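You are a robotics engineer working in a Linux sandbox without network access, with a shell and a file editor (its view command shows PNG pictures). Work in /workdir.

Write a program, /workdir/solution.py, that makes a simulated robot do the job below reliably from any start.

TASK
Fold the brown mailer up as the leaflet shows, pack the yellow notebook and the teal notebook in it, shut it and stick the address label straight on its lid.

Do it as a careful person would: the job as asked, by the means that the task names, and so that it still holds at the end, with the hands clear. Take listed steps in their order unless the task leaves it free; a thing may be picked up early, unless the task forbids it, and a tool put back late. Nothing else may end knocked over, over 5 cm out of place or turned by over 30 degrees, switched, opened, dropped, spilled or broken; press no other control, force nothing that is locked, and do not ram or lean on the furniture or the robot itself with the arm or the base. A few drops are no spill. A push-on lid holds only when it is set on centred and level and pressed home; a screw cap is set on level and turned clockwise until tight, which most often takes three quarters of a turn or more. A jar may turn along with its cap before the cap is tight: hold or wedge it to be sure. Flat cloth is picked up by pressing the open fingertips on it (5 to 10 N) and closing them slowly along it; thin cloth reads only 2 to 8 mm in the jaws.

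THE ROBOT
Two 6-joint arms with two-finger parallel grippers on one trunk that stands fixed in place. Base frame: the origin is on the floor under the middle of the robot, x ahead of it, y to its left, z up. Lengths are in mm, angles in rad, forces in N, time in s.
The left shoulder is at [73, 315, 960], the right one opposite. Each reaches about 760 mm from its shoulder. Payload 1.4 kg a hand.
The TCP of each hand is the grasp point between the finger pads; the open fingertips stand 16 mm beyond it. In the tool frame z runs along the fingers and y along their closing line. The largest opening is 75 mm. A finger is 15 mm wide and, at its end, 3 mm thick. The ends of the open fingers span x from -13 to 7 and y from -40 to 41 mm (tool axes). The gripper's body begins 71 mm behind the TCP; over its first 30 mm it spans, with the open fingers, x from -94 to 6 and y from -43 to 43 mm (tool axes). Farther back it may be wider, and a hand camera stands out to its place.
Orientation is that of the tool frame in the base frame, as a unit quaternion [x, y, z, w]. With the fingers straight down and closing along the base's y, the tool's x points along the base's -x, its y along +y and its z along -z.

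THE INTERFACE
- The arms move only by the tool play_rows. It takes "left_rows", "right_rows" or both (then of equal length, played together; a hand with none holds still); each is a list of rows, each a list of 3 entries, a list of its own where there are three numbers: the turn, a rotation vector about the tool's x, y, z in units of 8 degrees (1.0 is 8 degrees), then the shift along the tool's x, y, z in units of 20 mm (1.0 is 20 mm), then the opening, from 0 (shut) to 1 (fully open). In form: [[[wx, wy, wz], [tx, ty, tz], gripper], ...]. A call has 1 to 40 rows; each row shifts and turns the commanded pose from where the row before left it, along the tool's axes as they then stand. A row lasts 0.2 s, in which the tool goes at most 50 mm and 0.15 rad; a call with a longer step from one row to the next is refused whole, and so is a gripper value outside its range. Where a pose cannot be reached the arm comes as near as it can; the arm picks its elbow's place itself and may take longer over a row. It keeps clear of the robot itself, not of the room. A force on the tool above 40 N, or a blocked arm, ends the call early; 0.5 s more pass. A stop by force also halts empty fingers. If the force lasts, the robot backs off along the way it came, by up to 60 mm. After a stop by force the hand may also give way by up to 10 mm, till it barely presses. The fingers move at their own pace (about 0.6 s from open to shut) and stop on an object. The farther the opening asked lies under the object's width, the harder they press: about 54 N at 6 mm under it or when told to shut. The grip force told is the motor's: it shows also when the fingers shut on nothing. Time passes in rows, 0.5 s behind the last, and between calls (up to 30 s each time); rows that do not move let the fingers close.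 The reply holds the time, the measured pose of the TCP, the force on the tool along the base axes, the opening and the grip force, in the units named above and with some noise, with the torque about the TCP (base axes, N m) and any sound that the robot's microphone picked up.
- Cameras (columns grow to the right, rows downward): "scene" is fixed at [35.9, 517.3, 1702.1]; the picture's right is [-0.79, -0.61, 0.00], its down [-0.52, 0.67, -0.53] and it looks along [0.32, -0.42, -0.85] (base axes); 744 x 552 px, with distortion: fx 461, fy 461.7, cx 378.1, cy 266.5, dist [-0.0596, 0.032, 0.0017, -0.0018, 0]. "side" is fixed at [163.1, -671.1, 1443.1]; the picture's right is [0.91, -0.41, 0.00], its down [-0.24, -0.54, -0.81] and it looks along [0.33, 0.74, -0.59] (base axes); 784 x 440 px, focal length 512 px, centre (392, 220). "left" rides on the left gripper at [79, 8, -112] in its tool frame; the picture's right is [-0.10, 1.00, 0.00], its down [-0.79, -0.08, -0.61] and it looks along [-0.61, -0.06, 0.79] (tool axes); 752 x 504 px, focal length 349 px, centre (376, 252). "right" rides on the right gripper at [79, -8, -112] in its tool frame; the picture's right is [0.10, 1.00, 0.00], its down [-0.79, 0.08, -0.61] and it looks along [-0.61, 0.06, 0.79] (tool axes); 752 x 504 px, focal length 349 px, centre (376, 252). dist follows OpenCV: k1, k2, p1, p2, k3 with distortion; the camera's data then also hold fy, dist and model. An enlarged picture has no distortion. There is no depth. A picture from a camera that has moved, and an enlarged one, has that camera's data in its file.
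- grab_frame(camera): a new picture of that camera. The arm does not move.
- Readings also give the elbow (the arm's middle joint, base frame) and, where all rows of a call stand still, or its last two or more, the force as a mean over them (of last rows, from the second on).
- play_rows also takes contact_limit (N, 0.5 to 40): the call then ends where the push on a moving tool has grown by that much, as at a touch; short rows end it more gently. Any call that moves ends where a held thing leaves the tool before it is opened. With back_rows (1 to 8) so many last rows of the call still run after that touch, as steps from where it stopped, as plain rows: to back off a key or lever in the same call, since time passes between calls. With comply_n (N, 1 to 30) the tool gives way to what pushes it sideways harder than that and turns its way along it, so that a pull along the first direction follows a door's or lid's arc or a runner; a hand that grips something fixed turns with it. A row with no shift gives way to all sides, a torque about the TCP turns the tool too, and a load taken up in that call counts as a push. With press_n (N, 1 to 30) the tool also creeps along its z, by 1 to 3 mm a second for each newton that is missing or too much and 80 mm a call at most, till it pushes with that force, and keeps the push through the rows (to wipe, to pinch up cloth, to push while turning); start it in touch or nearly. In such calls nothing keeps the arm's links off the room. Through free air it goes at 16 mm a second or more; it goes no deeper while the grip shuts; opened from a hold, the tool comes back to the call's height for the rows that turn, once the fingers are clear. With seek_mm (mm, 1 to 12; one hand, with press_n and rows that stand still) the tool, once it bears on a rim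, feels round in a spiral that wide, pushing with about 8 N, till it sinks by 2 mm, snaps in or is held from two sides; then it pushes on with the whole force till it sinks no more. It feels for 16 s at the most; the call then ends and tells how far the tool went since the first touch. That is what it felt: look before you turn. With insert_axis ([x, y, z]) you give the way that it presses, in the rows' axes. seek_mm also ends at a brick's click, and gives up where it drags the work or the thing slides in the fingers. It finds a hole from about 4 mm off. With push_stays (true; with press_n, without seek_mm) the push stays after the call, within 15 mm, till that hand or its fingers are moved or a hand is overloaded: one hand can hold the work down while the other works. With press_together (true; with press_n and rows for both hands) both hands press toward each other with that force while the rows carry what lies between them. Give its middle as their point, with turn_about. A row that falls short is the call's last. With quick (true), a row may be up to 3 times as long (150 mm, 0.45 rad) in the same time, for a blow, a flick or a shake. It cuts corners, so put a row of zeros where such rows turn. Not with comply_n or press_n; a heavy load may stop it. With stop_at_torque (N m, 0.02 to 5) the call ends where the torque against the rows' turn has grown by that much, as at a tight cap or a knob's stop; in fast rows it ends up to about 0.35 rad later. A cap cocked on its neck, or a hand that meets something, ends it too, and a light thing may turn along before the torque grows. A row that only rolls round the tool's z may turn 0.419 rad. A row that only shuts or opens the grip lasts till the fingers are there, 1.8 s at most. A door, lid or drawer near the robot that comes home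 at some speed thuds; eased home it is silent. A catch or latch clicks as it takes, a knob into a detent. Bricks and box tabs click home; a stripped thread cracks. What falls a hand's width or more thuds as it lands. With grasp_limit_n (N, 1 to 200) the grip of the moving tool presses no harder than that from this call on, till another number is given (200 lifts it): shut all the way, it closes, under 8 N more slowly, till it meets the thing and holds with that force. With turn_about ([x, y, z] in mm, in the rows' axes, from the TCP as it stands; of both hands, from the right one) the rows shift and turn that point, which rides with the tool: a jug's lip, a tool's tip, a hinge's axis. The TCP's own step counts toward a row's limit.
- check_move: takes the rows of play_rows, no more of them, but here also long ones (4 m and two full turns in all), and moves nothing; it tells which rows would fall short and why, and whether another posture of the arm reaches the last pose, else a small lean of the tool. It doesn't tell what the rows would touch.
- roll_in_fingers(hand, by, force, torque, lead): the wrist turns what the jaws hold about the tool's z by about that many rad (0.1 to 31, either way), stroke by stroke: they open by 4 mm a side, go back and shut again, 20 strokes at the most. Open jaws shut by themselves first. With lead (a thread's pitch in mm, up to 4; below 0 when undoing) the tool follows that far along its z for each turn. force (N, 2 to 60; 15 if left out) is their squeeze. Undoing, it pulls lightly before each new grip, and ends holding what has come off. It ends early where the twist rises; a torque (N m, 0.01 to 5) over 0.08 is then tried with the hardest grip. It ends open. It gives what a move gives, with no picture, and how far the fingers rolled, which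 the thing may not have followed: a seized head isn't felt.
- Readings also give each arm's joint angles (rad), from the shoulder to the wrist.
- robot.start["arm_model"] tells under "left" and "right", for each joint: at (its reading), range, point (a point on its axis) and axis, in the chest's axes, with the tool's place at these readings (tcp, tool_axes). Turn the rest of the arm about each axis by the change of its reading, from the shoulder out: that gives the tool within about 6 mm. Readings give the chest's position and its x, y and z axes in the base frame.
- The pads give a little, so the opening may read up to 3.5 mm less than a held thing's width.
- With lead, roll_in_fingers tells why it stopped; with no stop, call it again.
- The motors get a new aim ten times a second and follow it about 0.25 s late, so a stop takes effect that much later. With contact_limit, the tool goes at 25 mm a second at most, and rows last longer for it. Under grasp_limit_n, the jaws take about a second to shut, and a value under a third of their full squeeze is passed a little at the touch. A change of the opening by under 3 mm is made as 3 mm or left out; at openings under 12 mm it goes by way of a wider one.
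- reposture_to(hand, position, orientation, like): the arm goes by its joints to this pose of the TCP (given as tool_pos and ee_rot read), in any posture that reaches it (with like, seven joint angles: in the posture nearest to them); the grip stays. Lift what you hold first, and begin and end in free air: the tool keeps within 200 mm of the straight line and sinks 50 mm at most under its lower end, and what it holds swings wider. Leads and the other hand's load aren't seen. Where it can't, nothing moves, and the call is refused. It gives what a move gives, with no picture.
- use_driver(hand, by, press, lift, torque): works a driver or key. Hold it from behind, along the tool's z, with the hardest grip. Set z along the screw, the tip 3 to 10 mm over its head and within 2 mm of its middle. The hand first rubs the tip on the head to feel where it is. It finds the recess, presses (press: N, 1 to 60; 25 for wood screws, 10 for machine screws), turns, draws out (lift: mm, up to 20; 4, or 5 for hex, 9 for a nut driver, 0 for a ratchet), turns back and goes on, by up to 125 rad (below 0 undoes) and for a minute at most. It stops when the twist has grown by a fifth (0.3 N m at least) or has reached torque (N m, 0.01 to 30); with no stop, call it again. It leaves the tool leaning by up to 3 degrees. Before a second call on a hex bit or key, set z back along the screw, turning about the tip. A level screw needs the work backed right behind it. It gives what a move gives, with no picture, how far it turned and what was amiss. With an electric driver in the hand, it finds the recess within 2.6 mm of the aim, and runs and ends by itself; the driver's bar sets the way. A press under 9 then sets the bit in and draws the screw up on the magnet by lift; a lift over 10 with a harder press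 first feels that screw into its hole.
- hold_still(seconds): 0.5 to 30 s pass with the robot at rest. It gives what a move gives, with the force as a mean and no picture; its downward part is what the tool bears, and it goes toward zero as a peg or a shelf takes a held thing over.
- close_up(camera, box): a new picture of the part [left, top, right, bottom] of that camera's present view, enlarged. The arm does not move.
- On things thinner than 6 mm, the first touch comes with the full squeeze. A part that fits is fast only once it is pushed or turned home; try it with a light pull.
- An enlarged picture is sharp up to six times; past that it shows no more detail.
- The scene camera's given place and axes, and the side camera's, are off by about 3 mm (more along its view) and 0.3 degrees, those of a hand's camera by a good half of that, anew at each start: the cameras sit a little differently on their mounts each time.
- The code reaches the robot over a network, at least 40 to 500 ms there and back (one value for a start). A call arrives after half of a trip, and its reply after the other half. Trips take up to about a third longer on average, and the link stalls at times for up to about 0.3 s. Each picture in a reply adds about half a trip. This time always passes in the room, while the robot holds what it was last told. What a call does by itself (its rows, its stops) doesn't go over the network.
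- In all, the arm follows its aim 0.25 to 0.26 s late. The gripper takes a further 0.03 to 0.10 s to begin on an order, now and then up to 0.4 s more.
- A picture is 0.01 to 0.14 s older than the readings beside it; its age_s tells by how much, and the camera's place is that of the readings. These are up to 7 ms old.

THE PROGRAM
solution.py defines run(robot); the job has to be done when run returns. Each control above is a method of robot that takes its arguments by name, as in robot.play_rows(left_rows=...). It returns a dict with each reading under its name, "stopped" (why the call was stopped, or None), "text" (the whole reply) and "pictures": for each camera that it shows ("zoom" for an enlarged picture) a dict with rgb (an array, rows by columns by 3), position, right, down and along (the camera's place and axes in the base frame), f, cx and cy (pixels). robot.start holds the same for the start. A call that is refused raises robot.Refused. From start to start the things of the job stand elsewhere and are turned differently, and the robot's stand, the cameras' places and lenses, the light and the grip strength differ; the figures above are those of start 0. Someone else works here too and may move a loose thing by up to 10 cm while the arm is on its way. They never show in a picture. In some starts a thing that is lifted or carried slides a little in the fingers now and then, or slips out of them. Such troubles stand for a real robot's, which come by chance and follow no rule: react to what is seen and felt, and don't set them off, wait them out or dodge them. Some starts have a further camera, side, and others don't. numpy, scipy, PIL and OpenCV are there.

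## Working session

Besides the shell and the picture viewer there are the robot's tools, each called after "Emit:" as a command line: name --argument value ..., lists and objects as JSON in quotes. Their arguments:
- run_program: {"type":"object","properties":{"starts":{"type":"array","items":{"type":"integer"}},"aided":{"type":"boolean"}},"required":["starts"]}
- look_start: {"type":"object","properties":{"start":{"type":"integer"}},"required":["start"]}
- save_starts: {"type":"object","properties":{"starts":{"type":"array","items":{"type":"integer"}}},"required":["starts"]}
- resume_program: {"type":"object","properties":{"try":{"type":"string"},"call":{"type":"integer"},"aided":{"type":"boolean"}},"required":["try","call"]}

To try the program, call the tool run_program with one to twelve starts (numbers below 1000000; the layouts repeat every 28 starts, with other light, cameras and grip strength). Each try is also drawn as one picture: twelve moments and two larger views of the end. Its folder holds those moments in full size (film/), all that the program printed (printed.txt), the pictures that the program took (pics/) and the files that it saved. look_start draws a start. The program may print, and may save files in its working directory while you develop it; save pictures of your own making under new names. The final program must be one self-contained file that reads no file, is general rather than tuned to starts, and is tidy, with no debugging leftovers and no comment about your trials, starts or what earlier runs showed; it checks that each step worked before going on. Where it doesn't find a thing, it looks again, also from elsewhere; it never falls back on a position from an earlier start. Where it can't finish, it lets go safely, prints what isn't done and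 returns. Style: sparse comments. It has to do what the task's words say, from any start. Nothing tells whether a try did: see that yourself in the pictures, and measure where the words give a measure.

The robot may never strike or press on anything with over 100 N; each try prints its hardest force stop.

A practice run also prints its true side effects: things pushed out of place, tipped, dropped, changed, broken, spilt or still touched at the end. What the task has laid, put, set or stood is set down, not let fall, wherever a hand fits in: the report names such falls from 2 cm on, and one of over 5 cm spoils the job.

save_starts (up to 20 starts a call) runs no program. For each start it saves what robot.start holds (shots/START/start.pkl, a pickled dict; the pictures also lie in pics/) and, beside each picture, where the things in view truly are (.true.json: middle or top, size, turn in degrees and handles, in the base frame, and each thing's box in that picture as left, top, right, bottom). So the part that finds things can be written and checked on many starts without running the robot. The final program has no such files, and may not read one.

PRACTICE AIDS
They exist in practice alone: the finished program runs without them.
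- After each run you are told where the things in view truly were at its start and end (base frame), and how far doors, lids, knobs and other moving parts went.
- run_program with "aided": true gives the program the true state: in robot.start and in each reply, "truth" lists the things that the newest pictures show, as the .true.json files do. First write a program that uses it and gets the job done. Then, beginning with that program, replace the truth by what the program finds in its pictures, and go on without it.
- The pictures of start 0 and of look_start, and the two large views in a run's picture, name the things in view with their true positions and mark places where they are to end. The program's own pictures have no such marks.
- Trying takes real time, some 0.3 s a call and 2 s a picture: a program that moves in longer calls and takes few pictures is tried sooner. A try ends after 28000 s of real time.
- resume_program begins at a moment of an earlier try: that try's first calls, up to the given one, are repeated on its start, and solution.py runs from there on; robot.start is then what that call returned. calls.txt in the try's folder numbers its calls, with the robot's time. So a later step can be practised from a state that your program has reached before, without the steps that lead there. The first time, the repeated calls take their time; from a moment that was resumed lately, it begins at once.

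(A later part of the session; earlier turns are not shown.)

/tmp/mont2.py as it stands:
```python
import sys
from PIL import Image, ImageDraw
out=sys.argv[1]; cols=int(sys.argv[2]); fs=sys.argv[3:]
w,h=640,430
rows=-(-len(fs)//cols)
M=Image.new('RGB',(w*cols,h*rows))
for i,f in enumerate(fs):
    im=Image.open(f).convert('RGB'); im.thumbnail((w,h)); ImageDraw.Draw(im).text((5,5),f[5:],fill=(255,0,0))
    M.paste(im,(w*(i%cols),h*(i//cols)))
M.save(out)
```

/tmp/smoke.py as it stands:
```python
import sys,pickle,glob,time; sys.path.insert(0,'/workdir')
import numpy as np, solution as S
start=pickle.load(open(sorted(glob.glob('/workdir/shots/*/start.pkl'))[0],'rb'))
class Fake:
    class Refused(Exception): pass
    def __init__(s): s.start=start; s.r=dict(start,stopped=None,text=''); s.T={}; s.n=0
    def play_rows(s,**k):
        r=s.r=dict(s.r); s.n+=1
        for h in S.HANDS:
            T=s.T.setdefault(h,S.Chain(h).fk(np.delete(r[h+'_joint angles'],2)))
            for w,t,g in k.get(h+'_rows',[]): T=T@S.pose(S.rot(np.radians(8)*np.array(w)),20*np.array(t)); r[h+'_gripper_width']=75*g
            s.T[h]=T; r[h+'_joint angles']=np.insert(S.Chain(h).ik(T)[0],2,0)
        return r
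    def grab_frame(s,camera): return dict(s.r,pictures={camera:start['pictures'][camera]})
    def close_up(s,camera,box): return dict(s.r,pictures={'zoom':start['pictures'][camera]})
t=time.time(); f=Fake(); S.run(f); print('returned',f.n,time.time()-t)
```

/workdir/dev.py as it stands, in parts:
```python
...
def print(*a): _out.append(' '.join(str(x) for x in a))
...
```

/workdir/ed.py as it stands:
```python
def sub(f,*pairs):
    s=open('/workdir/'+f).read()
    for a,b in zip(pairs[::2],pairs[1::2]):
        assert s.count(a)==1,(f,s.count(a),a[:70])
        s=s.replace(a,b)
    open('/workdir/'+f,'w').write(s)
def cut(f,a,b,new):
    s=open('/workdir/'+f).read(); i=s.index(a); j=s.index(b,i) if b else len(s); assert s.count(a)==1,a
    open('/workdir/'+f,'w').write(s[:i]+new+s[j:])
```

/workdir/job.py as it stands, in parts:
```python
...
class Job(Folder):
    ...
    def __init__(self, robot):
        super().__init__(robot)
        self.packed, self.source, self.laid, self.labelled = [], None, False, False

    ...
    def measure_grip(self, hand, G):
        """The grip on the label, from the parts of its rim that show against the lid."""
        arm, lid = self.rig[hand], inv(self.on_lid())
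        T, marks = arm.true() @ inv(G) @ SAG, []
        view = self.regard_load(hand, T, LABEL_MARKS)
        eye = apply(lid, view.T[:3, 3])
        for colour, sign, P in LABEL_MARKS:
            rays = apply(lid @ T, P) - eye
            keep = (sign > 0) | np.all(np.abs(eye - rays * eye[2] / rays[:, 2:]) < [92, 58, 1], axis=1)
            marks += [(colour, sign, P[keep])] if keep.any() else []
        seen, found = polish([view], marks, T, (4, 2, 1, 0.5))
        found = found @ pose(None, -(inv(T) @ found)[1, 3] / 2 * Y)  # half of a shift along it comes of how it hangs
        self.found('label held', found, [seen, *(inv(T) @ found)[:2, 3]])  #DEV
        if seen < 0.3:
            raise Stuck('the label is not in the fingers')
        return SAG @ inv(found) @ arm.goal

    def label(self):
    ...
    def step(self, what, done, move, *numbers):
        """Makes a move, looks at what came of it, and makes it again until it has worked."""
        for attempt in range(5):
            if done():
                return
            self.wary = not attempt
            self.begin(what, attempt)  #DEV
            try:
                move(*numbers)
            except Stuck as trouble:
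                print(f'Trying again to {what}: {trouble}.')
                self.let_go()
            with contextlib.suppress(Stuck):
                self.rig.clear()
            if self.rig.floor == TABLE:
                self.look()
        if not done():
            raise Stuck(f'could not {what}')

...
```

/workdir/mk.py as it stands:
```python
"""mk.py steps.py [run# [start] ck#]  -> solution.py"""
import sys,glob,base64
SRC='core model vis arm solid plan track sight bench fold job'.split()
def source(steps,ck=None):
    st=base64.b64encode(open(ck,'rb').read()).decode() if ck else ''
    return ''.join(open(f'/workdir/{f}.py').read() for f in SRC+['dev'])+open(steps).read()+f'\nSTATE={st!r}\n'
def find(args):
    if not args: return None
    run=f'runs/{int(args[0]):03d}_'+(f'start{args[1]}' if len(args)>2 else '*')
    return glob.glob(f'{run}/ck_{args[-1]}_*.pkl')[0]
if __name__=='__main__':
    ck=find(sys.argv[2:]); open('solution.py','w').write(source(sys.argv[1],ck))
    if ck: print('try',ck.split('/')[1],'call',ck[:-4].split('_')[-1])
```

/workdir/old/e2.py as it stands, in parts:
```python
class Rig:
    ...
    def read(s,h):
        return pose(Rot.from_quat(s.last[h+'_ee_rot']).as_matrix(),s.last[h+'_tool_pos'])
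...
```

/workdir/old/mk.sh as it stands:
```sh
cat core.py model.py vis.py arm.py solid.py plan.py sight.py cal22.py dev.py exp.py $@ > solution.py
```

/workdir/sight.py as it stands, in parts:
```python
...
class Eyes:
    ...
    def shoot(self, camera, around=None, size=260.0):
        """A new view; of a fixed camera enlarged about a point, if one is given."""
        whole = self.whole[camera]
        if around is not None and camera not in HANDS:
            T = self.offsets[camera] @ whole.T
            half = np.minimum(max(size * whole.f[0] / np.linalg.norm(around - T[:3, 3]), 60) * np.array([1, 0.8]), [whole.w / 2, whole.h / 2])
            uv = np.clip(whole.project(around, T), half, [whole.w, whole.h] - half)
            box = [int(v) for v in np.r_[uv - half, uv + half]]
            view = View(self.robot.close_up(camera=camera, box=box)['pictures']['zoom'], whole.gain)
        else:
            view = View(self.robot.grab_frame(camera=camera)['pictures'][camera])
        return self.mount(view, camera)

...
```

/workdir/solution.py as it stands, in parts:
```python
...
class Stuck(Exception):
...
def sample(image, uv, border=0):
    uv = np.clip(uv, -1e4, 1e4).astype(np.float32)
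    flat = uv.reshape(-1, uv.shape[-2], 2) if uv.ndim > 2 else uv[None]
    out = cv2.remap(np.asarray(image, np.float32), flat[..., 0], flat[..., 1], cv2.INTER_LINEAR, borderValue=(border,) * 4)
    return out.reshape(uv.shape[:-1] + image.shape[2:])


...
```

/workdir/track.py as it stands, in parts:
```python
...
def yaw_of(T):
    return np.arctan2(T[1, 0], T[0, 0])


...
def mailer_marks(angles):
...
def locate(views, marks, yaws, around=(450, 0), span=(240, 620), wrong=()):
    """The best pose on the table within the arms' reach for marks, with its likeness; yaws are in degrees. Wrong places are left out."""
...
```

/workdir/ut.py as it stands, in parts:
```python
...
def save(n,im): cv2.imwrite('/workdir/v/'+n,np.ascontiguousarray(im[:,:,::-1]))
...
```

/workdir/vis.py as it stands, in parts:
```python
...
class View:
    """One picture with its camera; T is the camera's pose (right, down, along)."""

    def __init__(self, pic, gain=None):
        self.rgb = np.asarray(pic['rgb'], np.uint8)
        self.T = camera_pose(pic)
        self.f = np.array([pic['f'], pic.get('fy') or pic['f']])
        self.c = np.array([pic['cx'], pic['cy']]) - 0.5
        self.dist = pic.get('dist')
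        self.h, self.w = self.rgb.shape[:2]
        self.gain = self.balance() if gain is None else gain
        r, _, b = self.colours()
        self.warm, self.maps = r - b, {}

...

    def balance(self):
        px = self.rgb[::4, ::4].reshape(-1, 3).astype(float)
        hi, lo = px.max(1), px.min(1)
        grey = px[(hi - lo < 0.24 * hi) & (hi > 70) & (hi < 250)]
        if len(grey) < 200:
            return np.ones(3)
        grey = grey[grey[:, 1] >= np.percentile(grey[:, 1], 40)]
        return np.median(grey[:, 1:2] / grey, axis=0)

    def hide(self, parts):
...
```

View /tmp/a.png

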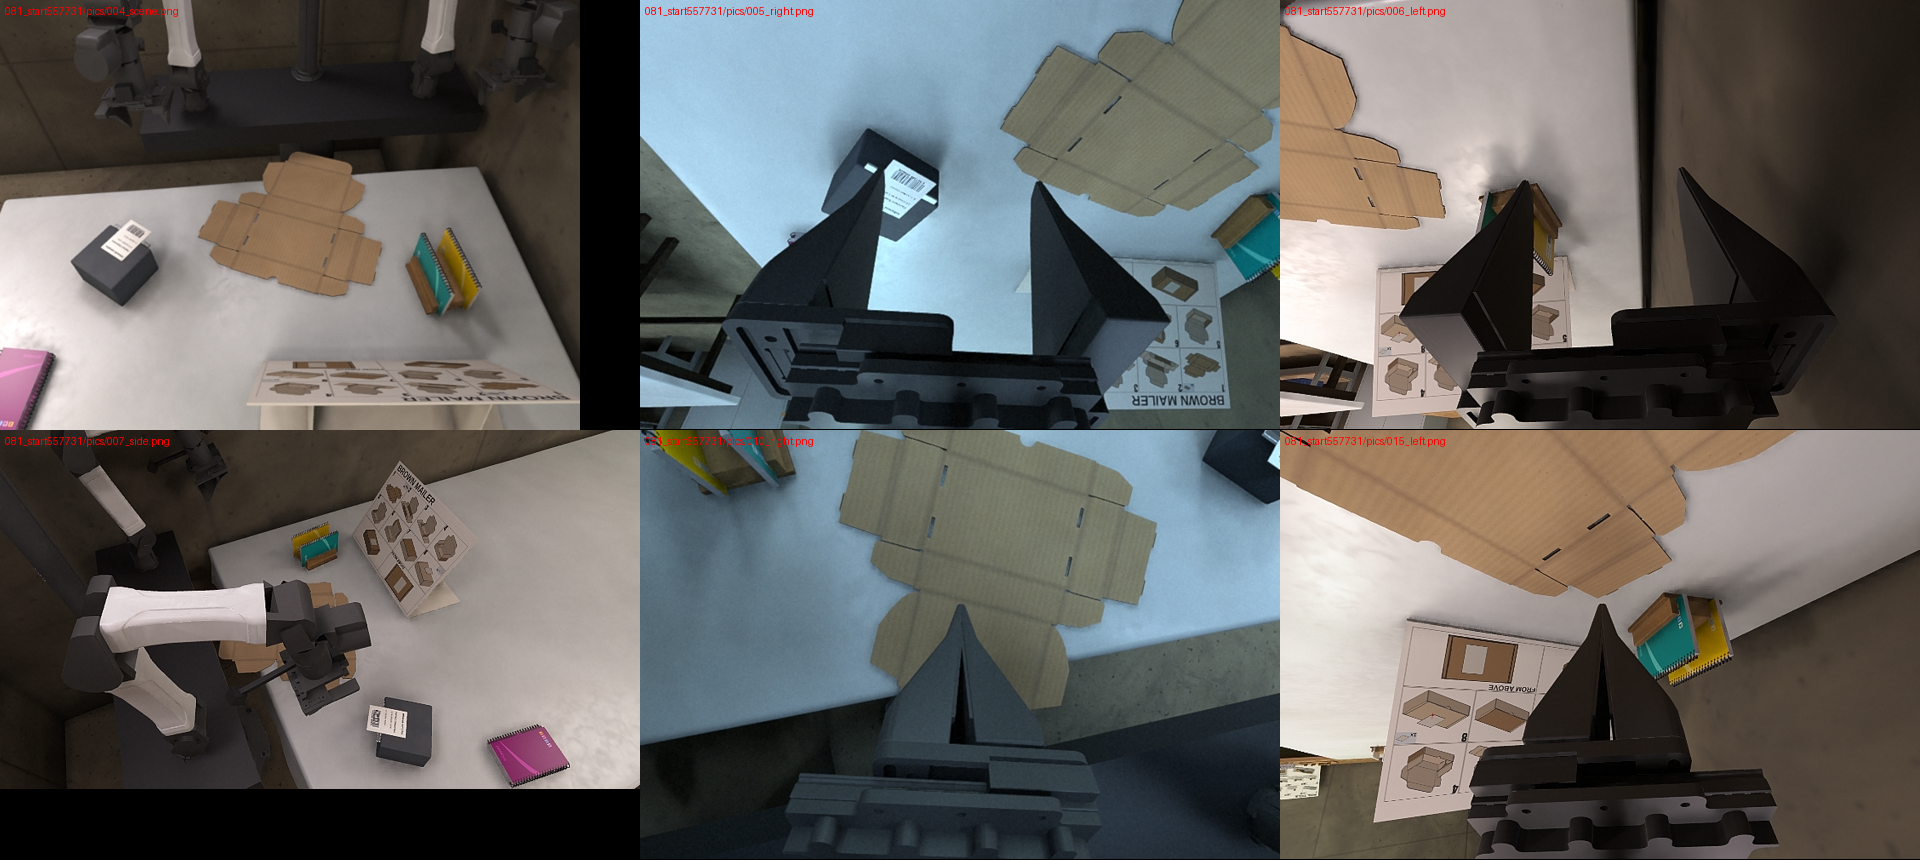

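```bash
cd /workdir && cat > /tmp/wb.py <<'E'
import glob,numpy as np,cv2,re,collections
def old(px,prior=np.ones(3)):
    q=px*prior; hi,lo=q.max(1),q.min(1); raw=px.max(1)
    grey=px[(hi-lo<0.24*hi)&(raw>70)&(raw<250)]
    if len(grey)<200: return prior
    grey=grey[grey[:,1]>=np.percentile(grey[:,1],40)]
    return np.median(grey[:,1:2]/grey,axis=0)
def cast(px):
    px=px[px.max(1)<250]
    px=px[px.min(1)>=np.percentile(px.min(1),88)]
    return np.median(px[:,1:2]/np.maximum(px,1),axis=0)
load=lambda f: cv2.imread(f)[::4,::4,::-1].reshape(-1,3).astype(float)
np.set_printoptions(precision=2,suppress=True)
rows=[]
for d in sorted(glob.glob('runs/07[689]_*')+glob.glob('runs/08*')+glob.glob('shots/*')):
    for c in ('left','right','scene','side'):
        fs=sorted(glob.glob(f'{d}/pics/*_{c}.png'))
        if not fs: continue
        px=load(fs[0]); k=cast(px); o=old(px); n=old(px,k)
        rows.append((np.abs(np.log(o/n)).max(),np.abs(np.log(k/n)).max(),d,c,o,k,n))
rows.sort(key=lambda r:-r[0])
for r in rows[:12]: print('%.3f %.3f'%r[:2],*r[2:])
print(len(rows)); rows.sort(key=lambda r:-r[1])
for r in rows[:5]: print('%.3f %.3f'%r[:2],*r[2:])
G=np.array([r[6] for r in rows]); print(G.min(0),G.max(0))
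for d in sorted(glob.glob('runs/081*')):
    for c in ('left','right'):
        fs=sorted(glob.glob(f'{d}/pics/*_{c}.png')); k=cast(load(fs[0])); P=[load(f) for f in fs[::2]]
        O=np.array([old(p) for p in P]); N=np.array([old(p,k) for p in P]); e=np.abs(np.log(O/N)).max(1)
        print(d[9:],c,len(fs),k,'old',O.min(0)[::2],O.max(0)[::2],'new',N.min(0)[::2],N.max(0)[::2],'diff %.3f %.3f'%(np.median(e),e.max()))
E
time python /tmp/wb.py; grep -n "def fold_back" -A48 fold.py; grep -n "def hold" -A26 fold.py
```

```text
0.266 0.004 runs/081_start557731 right [1.02 1.   1.16] [1.24 1.   0.89] [1.24 1.   0.89]
0.031 0.078 runs/076_start124443 side [0.99 1.   1.13] [1.05 1.   1.01] [0.99 1.   1.09]
0.017 0.011 runs/080_start769830 side [0.83 1.   1.06] [0.82 1.   1.07] [0.82 1.   1.08]
0.012 0.018 runs/081_start854382 left [0.97 1.   1.01] [0.98 1.   1.  ] [0.96 1.   1.02]
0.007 0.014 runs/076_start848493 left [1.01 1.   0.99] [1.03 1.   0.98] [1.01 1.   0.98]
0.007 0.010 runs/078_start941411 left [0.95 1.   0.98] [0.96 1.   0.98] [0.95 1.   0.98]
0.005 0.004 runs/076_start565664 left [0.95 1.   1.03] [0.95 1.   1.03] [0.95 1.   1.03]
0.005 0.011 runs/080_start881949 side [0.97 1.   1.04] [0.97 1.   1.04] [0.96 1.   1.05]
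0.005 0.004 runs/079_start910144 right [0.86 1.   1.12] [0.86 1.   1.12] [0.86 1.   1.12]
0.005 0.002 runs/081_start956404 right [1.08 1.   0.88] [1.08 1.   0.87] [1.08 1.   0.87]
0.005 0.005 shots/13 right [1. 1. 1.] [1.   1.   0.99] [1. 1. 1.]
0.004 0.005 shots/4 scene [0.95 1.   1.  ] [0.95 1.   0.99] [0.94 1.   1.  ]
352
0.031 0.078 runs/076_start124443 side [0.99 1.   1.13] [1.05 1.   1.01] [0.99 1.   1.09]
0.000 0.021 runs/080_start929638 side [1.02 1.   0.96] [1.   1.   0.96] [1.02 1.   0.96]
0.000 0.020 runs/079_start444890 side [1.03 1.   1.01] [1.03 1.   0.99] [1.03 1.   1.01]
0.012 0.018 runs/081_start854382 left [0.97 1.   1.01] [0.98 1.   1.  ] [0.96 1.   1.02]
0.001 0.017 runs/081_start648377 scene [0.99 1.   0.98] [0.99 1.   0.96] [0.99 1.   0.98]
[0.82 1.   0.87] [1.24 1.   1.12]
start301155 left 42 [1.   1.   0.99] old [0.98 0.98] [1.   1.01] new [0.96 0.98] [1.   1.01] diff 0.000 0.013
start301155 right 48 [0.98 1.   0.98] old [0.94 0.98] [0.99 1.01] new [0.94 0.98] [0.98 1.01] diff 0.000 0.007
start30614 left 50 [0.97 1.   1.01] old [0.96 1.  ] [0.98 1.03] new [0.92 0.99] [0.97 1.04] diff 0.001 0.040
start30614 right 44 [0.97 1.   0.99] old [0.94 0.99] [0.98 1.03] new [0.94 0.99] [0.98 1.03] diff 0.000 0.026
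start320530 left 42 [0.99 1.   1.02] old [0.98 1.01] [1.   1.03] new [0.98 1.01] [1.   1.03] diff 0.000 0.005
start320530 right 44 [0.97 1.   1.02] old [0.93 1.01] [0.99 1.06] new [0.92 1.01] [0.99 1.08] diff 0.000 0.046
start557731 left 11 [0.95 1.   1.02] old [0.94 1.01] [0.95 1.03] new [0.94 1.02] [0.95 1.03] diff 0.001 0.004
start557731 right 16 [1.24 1.   0.89] old [1.02 1.15] [1.03 1.16] new [1.21 0.89] [1.25 0.91] diff 0.258 0.270
start59842 left 45 [0.95 1.   1.05] old [0.92 1.03] [0.95 1.07] new [0.93 1.03] [0.95 1.07] diff 0.000 0.009
start59842 right 42 [0.95 1.   1.04] old [0.92 1.04] [0.96 1.07] new [0.92 1.04] [0.96 1.07] diff 0.000 0.003
start609973 left 52 [1.03 1.   0.97] old [1.02 0.94] [1.04 0.98] new [1.02 0.94] [1.04 0.98] diff 0.000 0.002
start609973 right 38 [1.02 1.   0.99] old [0.98 0.99] [1.02 1.02] new [0.98 0.99] [1.02 1.02] diff 0.000 0.001
start648377 left 47 [1.   1.   0.97] old [0.97 0.94] [1.01 0.98] new [0.98 0.94] [1.01 0.98] diff 0.000 0.009
start648377 right 38 [1.04 1.   0.92] old [0.99 0.92] [1.04 0.95] new [0.99 0.92] [1.04 0.95] diff 0.000 0.004
start733042 left 48 [1.01 1.   0.99] old [0.99 0.97] [1.01 1.  ] new [0.99 0.97] [1.01 1.  ] diff 0.000 0.001
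start733042 right 42 [1.03 1.   0.97] old [1.02 0.96] [1.03 0.99] new [1.02 0.96] [1.03 0.99] diff 0.000 0.002
start854382 left 53 [0.98 1.   1.  ] old [0.96 0.99] [0.98 1.01] new [0.91 0.99] [0.98 1.15] diff 0.000 0.130
start854382 right 35 [1. 1. 1.] old [0.95 0.99] [1.   1.04] new [0.95 1.  ] [1.   1.04] diff 0.000 0.005
start859794 left 51 [0.95 1.   1.02] old [0.94 1.02] [0.96 1.04] new [0.94 1.02] [0.96 1.04] diff 0.000 0.002
start859794 right 41 [0.94 1.   1.04] old [0.93 1.04] [0.94 1.06] new [0.88 1.04] [0.94 1.22] diff 0.001 0.152
start906813 left 50 [1.01 1.   0.97] old [0.94 0.96] [1.02 1.1 ] new [0.94 0.96] [1.02 1.1 ] diff 0.000 0.002
start906813 right 40 [1.01 1.   0.97] old [0.93 0.96] [1.01 1.13] new [0.93 0.96] [1.01 1.13] diff 0.000 0.004
start956404 left 51 [1.02 1.   0.94] old [1.01 0.92] [1.03 0.95] new [1.01 0.92] [1.03 0.94] diff 0.001 0.006
start956404 right 42 [1.08 1.   0.87] old [0.9  0.86] [1.09 1.1 ] new [1.04 0.86] [1.09 0.89] diff 0.008 0.239
169:    def fold_back(self):
170-        """Sweeps the lid up and over, and holds the back wall bent past upright, since it springs back."""
171-        rig, side = self.rig, self.lay_crosswise()
172-        hand, way = HANDS[side > 0], self.back_way(side)
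173-        rig.park(other(hand))
174-        rig.travel(hand, way(self.angles['back'], 0, 0, [0, 20, 110])[0], 1)
175-        mates = [(rig.bodies(hand, way(angle, force)), self.card('floor', back=min(angle, 143))) for angle, force in ((155, 10), (110, 2))]
176-        self.hold_down(other(hand), side, 'back', mates)
177-        for attempt in range(5):
178-            frame = self.frame(side) @ BACK
179-            start, length = self.edge(frame, 'tuck', [0, 275, 0])
180-            if start > 3:
181-                break
182-            if attempt == 4:
183-                raise Stuck('the lid does not come up')
184-            self.pry(hand, side)
185-            self.look([hand])
186-        way = self.back_way(side, length, np.clip(length * np.sin(np.radians(start)) - 3, 4, 18))
187-        rig.travel(hand, way(start, 0, 0, [0, 18, 30])[0], 0)
188-        self.expect(back=(0, 86, 100), lid=(-8, 5, 70), bearL=(-45, -10, 10), bearR=(-45, -10, 10))
189-        rig.go(hand, way(start, 0, 0, [0, 18, 0]), way(start, 0), step=10)
190-        self.note('under', hand, other(hand))  #DEV
191-        self.sweep(hand, frame, way, start, 110, 1.3, 2.4, step=21)
192-        rig.go(hand, *[way(angle, force, 0.5 * force) for angle, force in ((111, 1.7), (112, 2.2), (113, 3), (114, 4.6))], step=10, rest=1)
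193-        self.note('slid', hand)  #DEV
194-        self.sweep(hand, frame, way, 114, 155, 5, 12, step=14)
195-        rig.wait(10)
196-        self.note('over', hand, other(hand))  #DEV
197-        rig.go(hand, way(130, 3), *[way(angle, 0) for angle in (118, 105, 90)], way(90, 0, 0, [0, 30, 60]), step=16)
198-        self.lift(other(hand))
199-
200-    def fold_front(self):
201-        if self.angles['front'] < 10:
202-            return self.lift_front()
203-        rig, side = self.rig, self.lay_crosswise()
204-        hand, start = HANDS[side < 0], self.angles['front']
205-        way = self.front_way(side, np.clip(48 * np.sin(np.radians(start)) - 3, 4, 12))
206-        rig.park(other(hand))
207-        rig.travel(hand, way(start, 0, [0, 40, 70])[0], 0)
208-        mates = [(rig.bodies(hand, way(angle, 7)), self.card('floor', 'outerL', 'outerR', front=angle)) for angle in (150, 20, 50, 90, 130)]
209-        self.hold_down(other(hand), side, 'front', mates + [(rig.bodies(hand, way(start, 0, [0, 12, 20])), [])])
210-        rig.travel(hand, way(start, 0, [0, 12, 20])[0], 0)
211-        self.expect(front=(0, 86, 100), fearL=(-45, -10, 10), fearR=(-45, -10, 10))
212-        rig.go(hand, way(start, 0, [0, 12, 0]), way(start, 0), step=5)
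213-        self.note('touch', hand, other(hand))  #DEV
214-        self.sweep(hand, self.frame(side) @ FRONT, way, start, 155, 5, 12)
215-        rig.wait(8)
216-        self.note('over', hand, other(hand))  #DEV
217-        rig.go(hand, way(130, 3), way(105, 0), way(82, 0), way(82, 0, [0, 15, 40]), step=15)
44:    def hold(self, hand, way, best, spread, mates):
45-        """Presses shut fingers down at way(numbers), clear of the other arm's coming postures and of the card that goes with each."""
46-        now = self.rig.bodies(other(hand))
47-        make = lambda *x: [(way(x), *mate) for mate in mates] + [((up(30) @ way(x)[0], 0, 0 * Z), now, [])]
48-        self.put(hand, *way(self.rig.choose(hand, make, best, spread)))
49-
50:    def hold_down(self, hand, side, kind, mates):
51-        self.hold(hand, lambda spot: self.press(side, kind, spot), *self.HOLDS[kind][:2], mates)
52-
53-    def card(self, *skip, **angles):
54-        """The card to keep clear of; the upright lid may be pushed back a little."""
55-        return card_solids(self.B, {**self.angles, 'back': min(self.angles['back'], 78), **angles}, skip)
56-
57-    def seen_from(self, side):
58-        swap = str.maketrans('LR', 'RL') if side < 0 else {}
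59-        return {name.translate(swap): angle for name, angle in self.angles.items()}
60-
61-    def edge(self, frame, panel, point):
62-        """Angle and distance of a point of a panel, seen from the crease of a frame."""
63-        p = apply(inv(frame) @ panel_poses(self.B, self.angles)[panel], point)
64-        return np.degrees(np.arctan2(p[2], p[1])), np.hypot(*p[1:])
65-
66-    def touch(self, side, name, point, R, force=0, rise=0, **angles):
67-        """The station at which shut fingers push on the outer face of a panel."""
68-        P = panel_poses(np.eye(4), {**self.seen_from(side), **angles})[name]
69-        T = against(name, P, at(R, apply(P, [*point, -1.5])))
70-        return station(self.frame(side), up(rise) @ T, 0, force * P[:3, 2])
71-
72-    def sweep(self, hand, frame, way, angle, end, force, most, step=16):
73-        """Pushes a flap round its crease, harder as the finger lags; way(angle, force) is the station there."""
74-        arm = self.rig[hand]
75-        for _ in range(int((end - angle) / step) + 5):
76-            target = min(angle + step, end)
real	0m16.832s
user	0m14.489s
sys	0m0.328s
```

```bash
cd /workdir && python - <<'E'
import glob
from PIL import Image, ImageDraw
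order=[956404, 859794, 648377, 733042, 906813, 59842, 320530, 301155, 854382, 30614, 609973]
w,h=480,360
M=Image.new('RGB',(w*4,h*3))
for i,s in enumerate(order):
    im=Image.open(sorted(glob.glob(f'runs/081_start{s}/pics/*_left.png')+glob.glob(f'runs/081_start{s}/pics/*_right.png'),key=lambda f:int(f.split('/')[-1].split('_')[0]))[-1]).convert('RGB').resize((w,h)); ImageDraw.Draw(im).text((5,5),str(s),fill=(255,0,0))
    M.paste(im,(w*(i%4),h*(i//4)))
im=Image.open('runs/081_start30614/film/09_1207s.png').convert('RGB').resize((w,h)); M.paste(im,(3*w,2*h))
M.save('/tmp/b.png')
E
```

```text
(no output)
```

View /tmp/b.png

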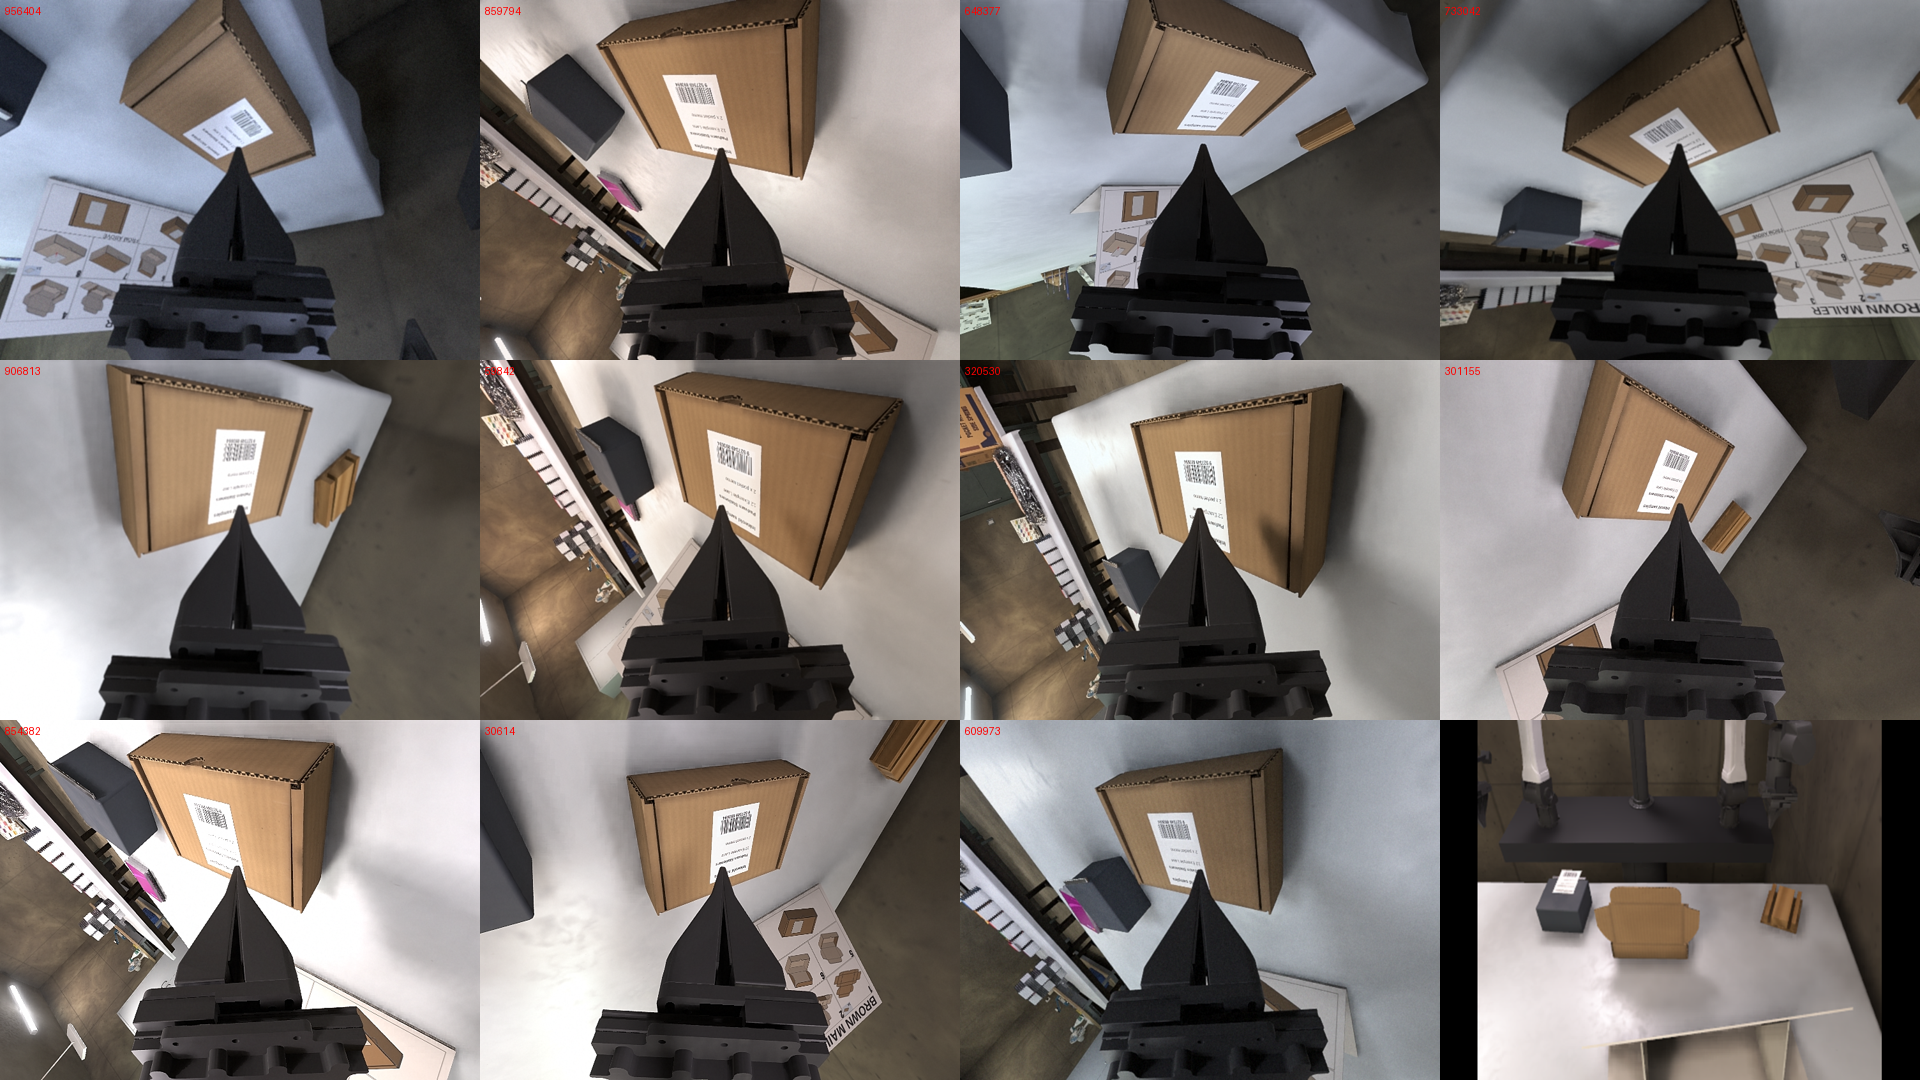

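```bash
cd /workdir && python - <<'E'
from ed import *
sub('vis.py',"def __init__(self, pic, gain=None):","def __init__(self, pic, cast=None, leeway=0.05):")
sub('vis.py',"        self.gain = self.balance() if gain is None else gain\n","        self.gain = self.balance(cast)\n        if cast is not None:\n            self.gain = np.clip(self.gain, (1 - leeway) * cast, (1 + leeway) * cast)\n")
sub('vis.py',"""    def balance(self):
        px = self.rgb[::4, ::4].reshape(-1, 3).astype(float)
        hi, lo = px.max(1), px.min(1)
        grey = px[(hi - lo < 0.24 * hi) & (hi > 70) & (hi < 250)]
        if len(grey) < 200:
            return np.ones(3)
        grey = grey[grey[:, 1] >= np.percentile(grey[:, 1], 40)]
        return np.median(grey[:, 1:2] / grey, axis=0)
""",'''    def balance(self, cast):
        """The gains that make the table grey, from rough ones; without any, the palest parts are taken for the table."""
        px = np.maximum(self.rgb[::4, ::4].reshape(-1, 3), 1.0)
        px = px[px.max(1) < 250]
        gains = lambda part: np.median(part[:, 1:2] / part, axis=0)
        if cast is None:
            cast = gains(px[px.min(1) >= np.percentile(px.min(1), 88)])
        grey = px[(np.ptp(px * cast, axis=1) < 0.24 * (px * cast).max(1)) & (px.max(1) > 70)]
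        return cast if len(grey) < 200 else gains(grey[grey[:, 1] >= np.percentile(grey[:, 1], 40)])
''')
sub('sight.py',"['pictures']['zoom'], whole.gain)","['pictures']['zoom'], whole.gain, 0)")
sub('sight.py',"['pictures'][camera])","['pictures'][camera], whole.gain)")
sub('job.py',"        for attempt in range(5):\n            if done():","        for attempt in range(7):\n            if done():")
sub('job.py',"""                print(f'Trying again to {what}: {trouble}.')
""","""                print(f'Trying again to {what}: {trouble}.')
                self.settled = None
""")
E
grep -n "View(" *.py | grep -v "^solution" | cut -c1-170
cat > /tmp/fb.py <<'E'
import glob,json,sys,cv2
sys.path.insert(0,'/workdir')
from mk import SRC
exec(''.join(open(f+'.py').read() for f in SRC))
def pic(f):
    p=json.load(open(f[:-3]+'json')); p['rgb']=cv2.imread(f)[...,::-1]; return p
d='runs/081_start557731/pics/'; views=[]
for f in ('004_scene','005_right','006_left','010_right'):
    w=View(pic(d+'000_'+f[4:]+'.png')); v=View(pic(d+f+'.png'),w.gain); v.hidden=np.zeros((v.h,v.w),np.uint8); views.append(v); print(f,w.gain.round(2),v.gain.round(2))
    s,B=locate(views,mailer_marks({}),np.arange(0,360,4),(450,50),(250,400)); print(round(s,2),B[:2,3],np.degrees(yaw_of(B)).round(1))
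E
python /tmp/fb.py; for s in 301155 30614; do ls runs/081_start$s/pics/*.png | tail -22 | xargs -n1 basename | tr '\n' ' '; echo; done
```

```text
sight.py:39:        self.whole = {c: View(p) for c, p in rig.robot.start['pictures'].items()}
sight.py:50:            view = View(self.robot.close_up(camera=camera, box=box)['pictures']['zoom'], whole.gain, 0)
sight.py:52:            view = View(self.robot.grab_frame(camera=camera)['pictures'][camera], whole.gain)
tt.py:12:    v=View(ut.loadpic(s['file']),s['gain']); v.told=v.T; v.T=s['T']; v.camera=s['camera']
004_scene [1. 1. 1.] [1. 1. 1.]
0.86 [437.5 -95.7] 66.9
005_right [1.2 1.  0.9] [1.2 1.  0.9]
1.32 [ 437.  -100.5] 65.7
006_left [0.9 1.  1. ] [0.9 1.  1. ]
1.54 [ 437.  -100.7] 65.1
010_right [1.2 1.  0.9] [1.2 1.  0.9]
1.93 [439.5 -95.3] 65.1
493_left.png 506_right.png 507_zoom.png 510_right.png 529_right.png 530_zoom.png 532_right.png 534_right.png 537_right.png 544_left.png 553_right.png 554_zoom.png 556_right.png 558_right.png 560_right.png 568_left.png 584_right.png 585_zoom.png 588_left.png 594_left.png 597_right.png 598_zoom.png 
535_left.png 549_right.png 550_zoom.png 552_right.png 573_left.png 574_zoom.png 577_right.png 579_right.png 581_right.png 588_left.png 598_left.png 599_zoom.png 602_right.png 604_right.png 606_right.png 613_left.png 630_right.png 631_zoom.png 634_left.png 639_left.png 642_right.png 643_zoom.png 
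```

```bash
cd /workdir && python /tmp/mont2.py /tmp/a.png 3 runs/081_start301155/pics/{537_right,544_left,568_left}.png runs/081_start30614/pics/{581_right,588_left,613_left}.png
```

```text
(no output)
```

View /tmp/a.png

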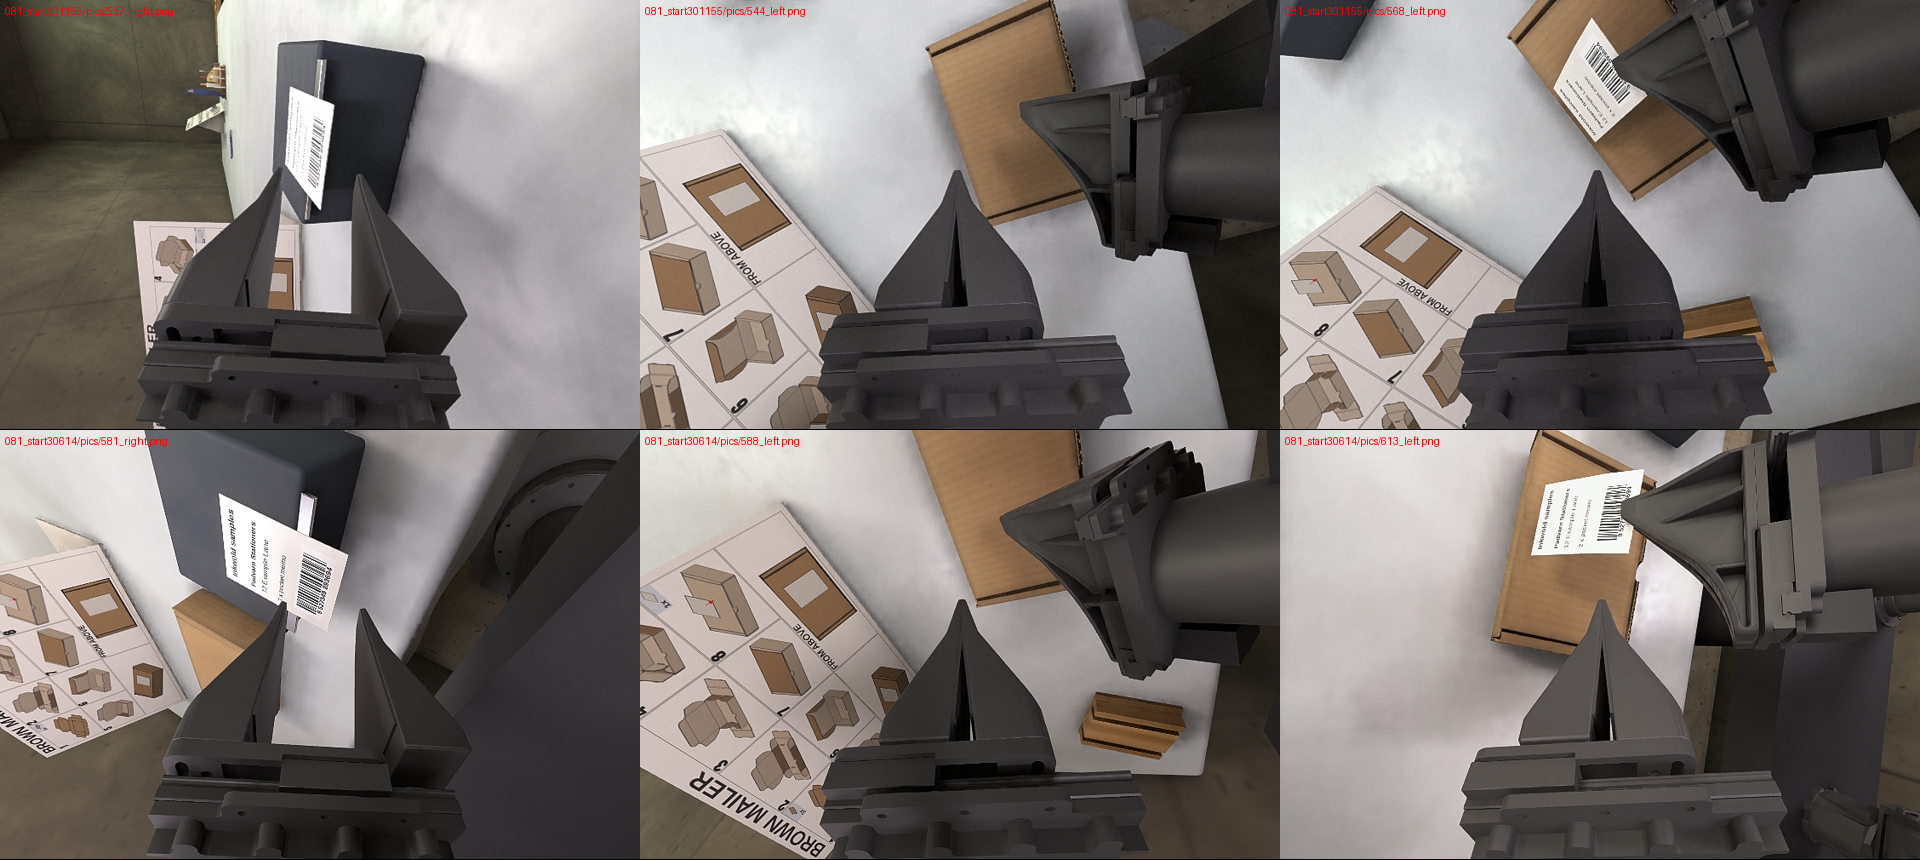

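```bash
cd /workdir && python - <<'E'
from ed import *
sub('job.py',"""        if seen < 0.3:
            raise Stuck('the label is not in the fingers')
""","""        if seen < 0.3:
            arm.load = arm.load if seen > 0.1 else []
            raise Stuck('the label is not in the fingers')
""")
import glob,random
used={int(d.split('start')[-1]) for d in glob.glob('runs/*_start*')}|{int(d.split('/')[-1]) for d in glob.glob('shots/*') if d.split('/')[-1].isdigit()}
random.seed(82)
Ls=random.sample([16,17,22,23,24,25,1,13,0,19,11,3,4,12,20,7],10)
out=[28*random.randrange(1000,35000)+L for L in Ls]
print(Ls,out,[n in used for n in out])
E
python tidy.py && timeout 60 python /tmp/smoke.py 2>&1 | tail -2 | cut -c1-200; cp solution.py old/ctx21/tidy4.py; grep -c "DEV\|truth\|open(\|pickle" solution.py; diff old/ctx21/tidy3.py solution.py
```

```text
[24, 4, 13, 0, 7, 22, 11, 3, 19, 1] [89260, 823428, 893325, 210532, 390915, 591662, 275839, 256035, 912035, 184549] [False, False, False, False, False, False, False, False, False, False]
2533 lines; longest 130
Stopped: could not find the things. Not done: find the things, lift the front wall, fold the back wall, fold the front wall, lift a side flap, fold a side wall, pack the teal notebook, lay the teal no
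returned 60 15.694992065429688
0
177c177
<     def __init__(self, pic, gain=None):
---
>     def __init__(self, pic, cast=None, leeway=0.05):
184c184,186
<         self.gain = self.balance() if gain is None else gain
---
>         self.gain = self.balance(cast)
>         if cast is not None:
>             self.gain = np.clip(self.gain, (1 - leeway) * cast, (1 + leeway) * cast)
196,203c198,206
<     def balance(self):
<         px = self.rgb[::4, ::4].reshape(-1, 3).astype(float)
<         hi, lo = px.max(1), px.min(1)
<         grey = px[(hi - lo < 0.24 * hi) & (hi > 70) & (hi < 250)]
<         if len(grey) < 200:
<             return np.ones(3)
<         grey = grey[grey[:, 1] >= np.percentile(grey[:, 1], 40)]
<         return np.median(grey[:, 1:2] / grey, axis=0)
---
>     def balance(self, cast):
>         """The gains that make the table grey, from rough ones; without any, the palest parts are taken for the table."""
>         px = np.maximum(self.rgb[::4, ::4].reshape(-1, 3), 1.0)
>         px = px[px.max(1) < 250]
>         gains = lambda part: np.median(part[:, 1:2] / part, axis=0)
>         if cast is None:
>             cast = gains(px[px.min(1) >= np.percentile(px.min(1), 88)])
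>         grey = px[(np.ptp(px * cast, axis=1) < 0.24 * (px * cast).max(1)) & (px.max(1) > 70)]
>         return cast if len(grey) < 200 else gains(grey[grey[:, 1] >= np.percentile(grey[:, 1], 40)])
1192c1195
<             view = View(self.robot.close_up(camera=camera, box=box)['pictures']['zoom'], whole.gain)
---
>             view = View(self.robot.close_up(camera=camera, box=box)['pictures']['zoom'], whole.gain, 0)
1194c1197
<             view = View(self.robot.grab_frame(camera=camera)['pictures'][camera])
---
>             view = View(self.robot.grab_frame(camera=camera)['pictures'][camera], whole.gain)
2410a2414
>             arm.load = arm.load if seen > 0.1 else []
2479c2483
<         for attempt in range(5):
---
>         for attempt in range(7):
2486a2491
>                 self.settled = None
```

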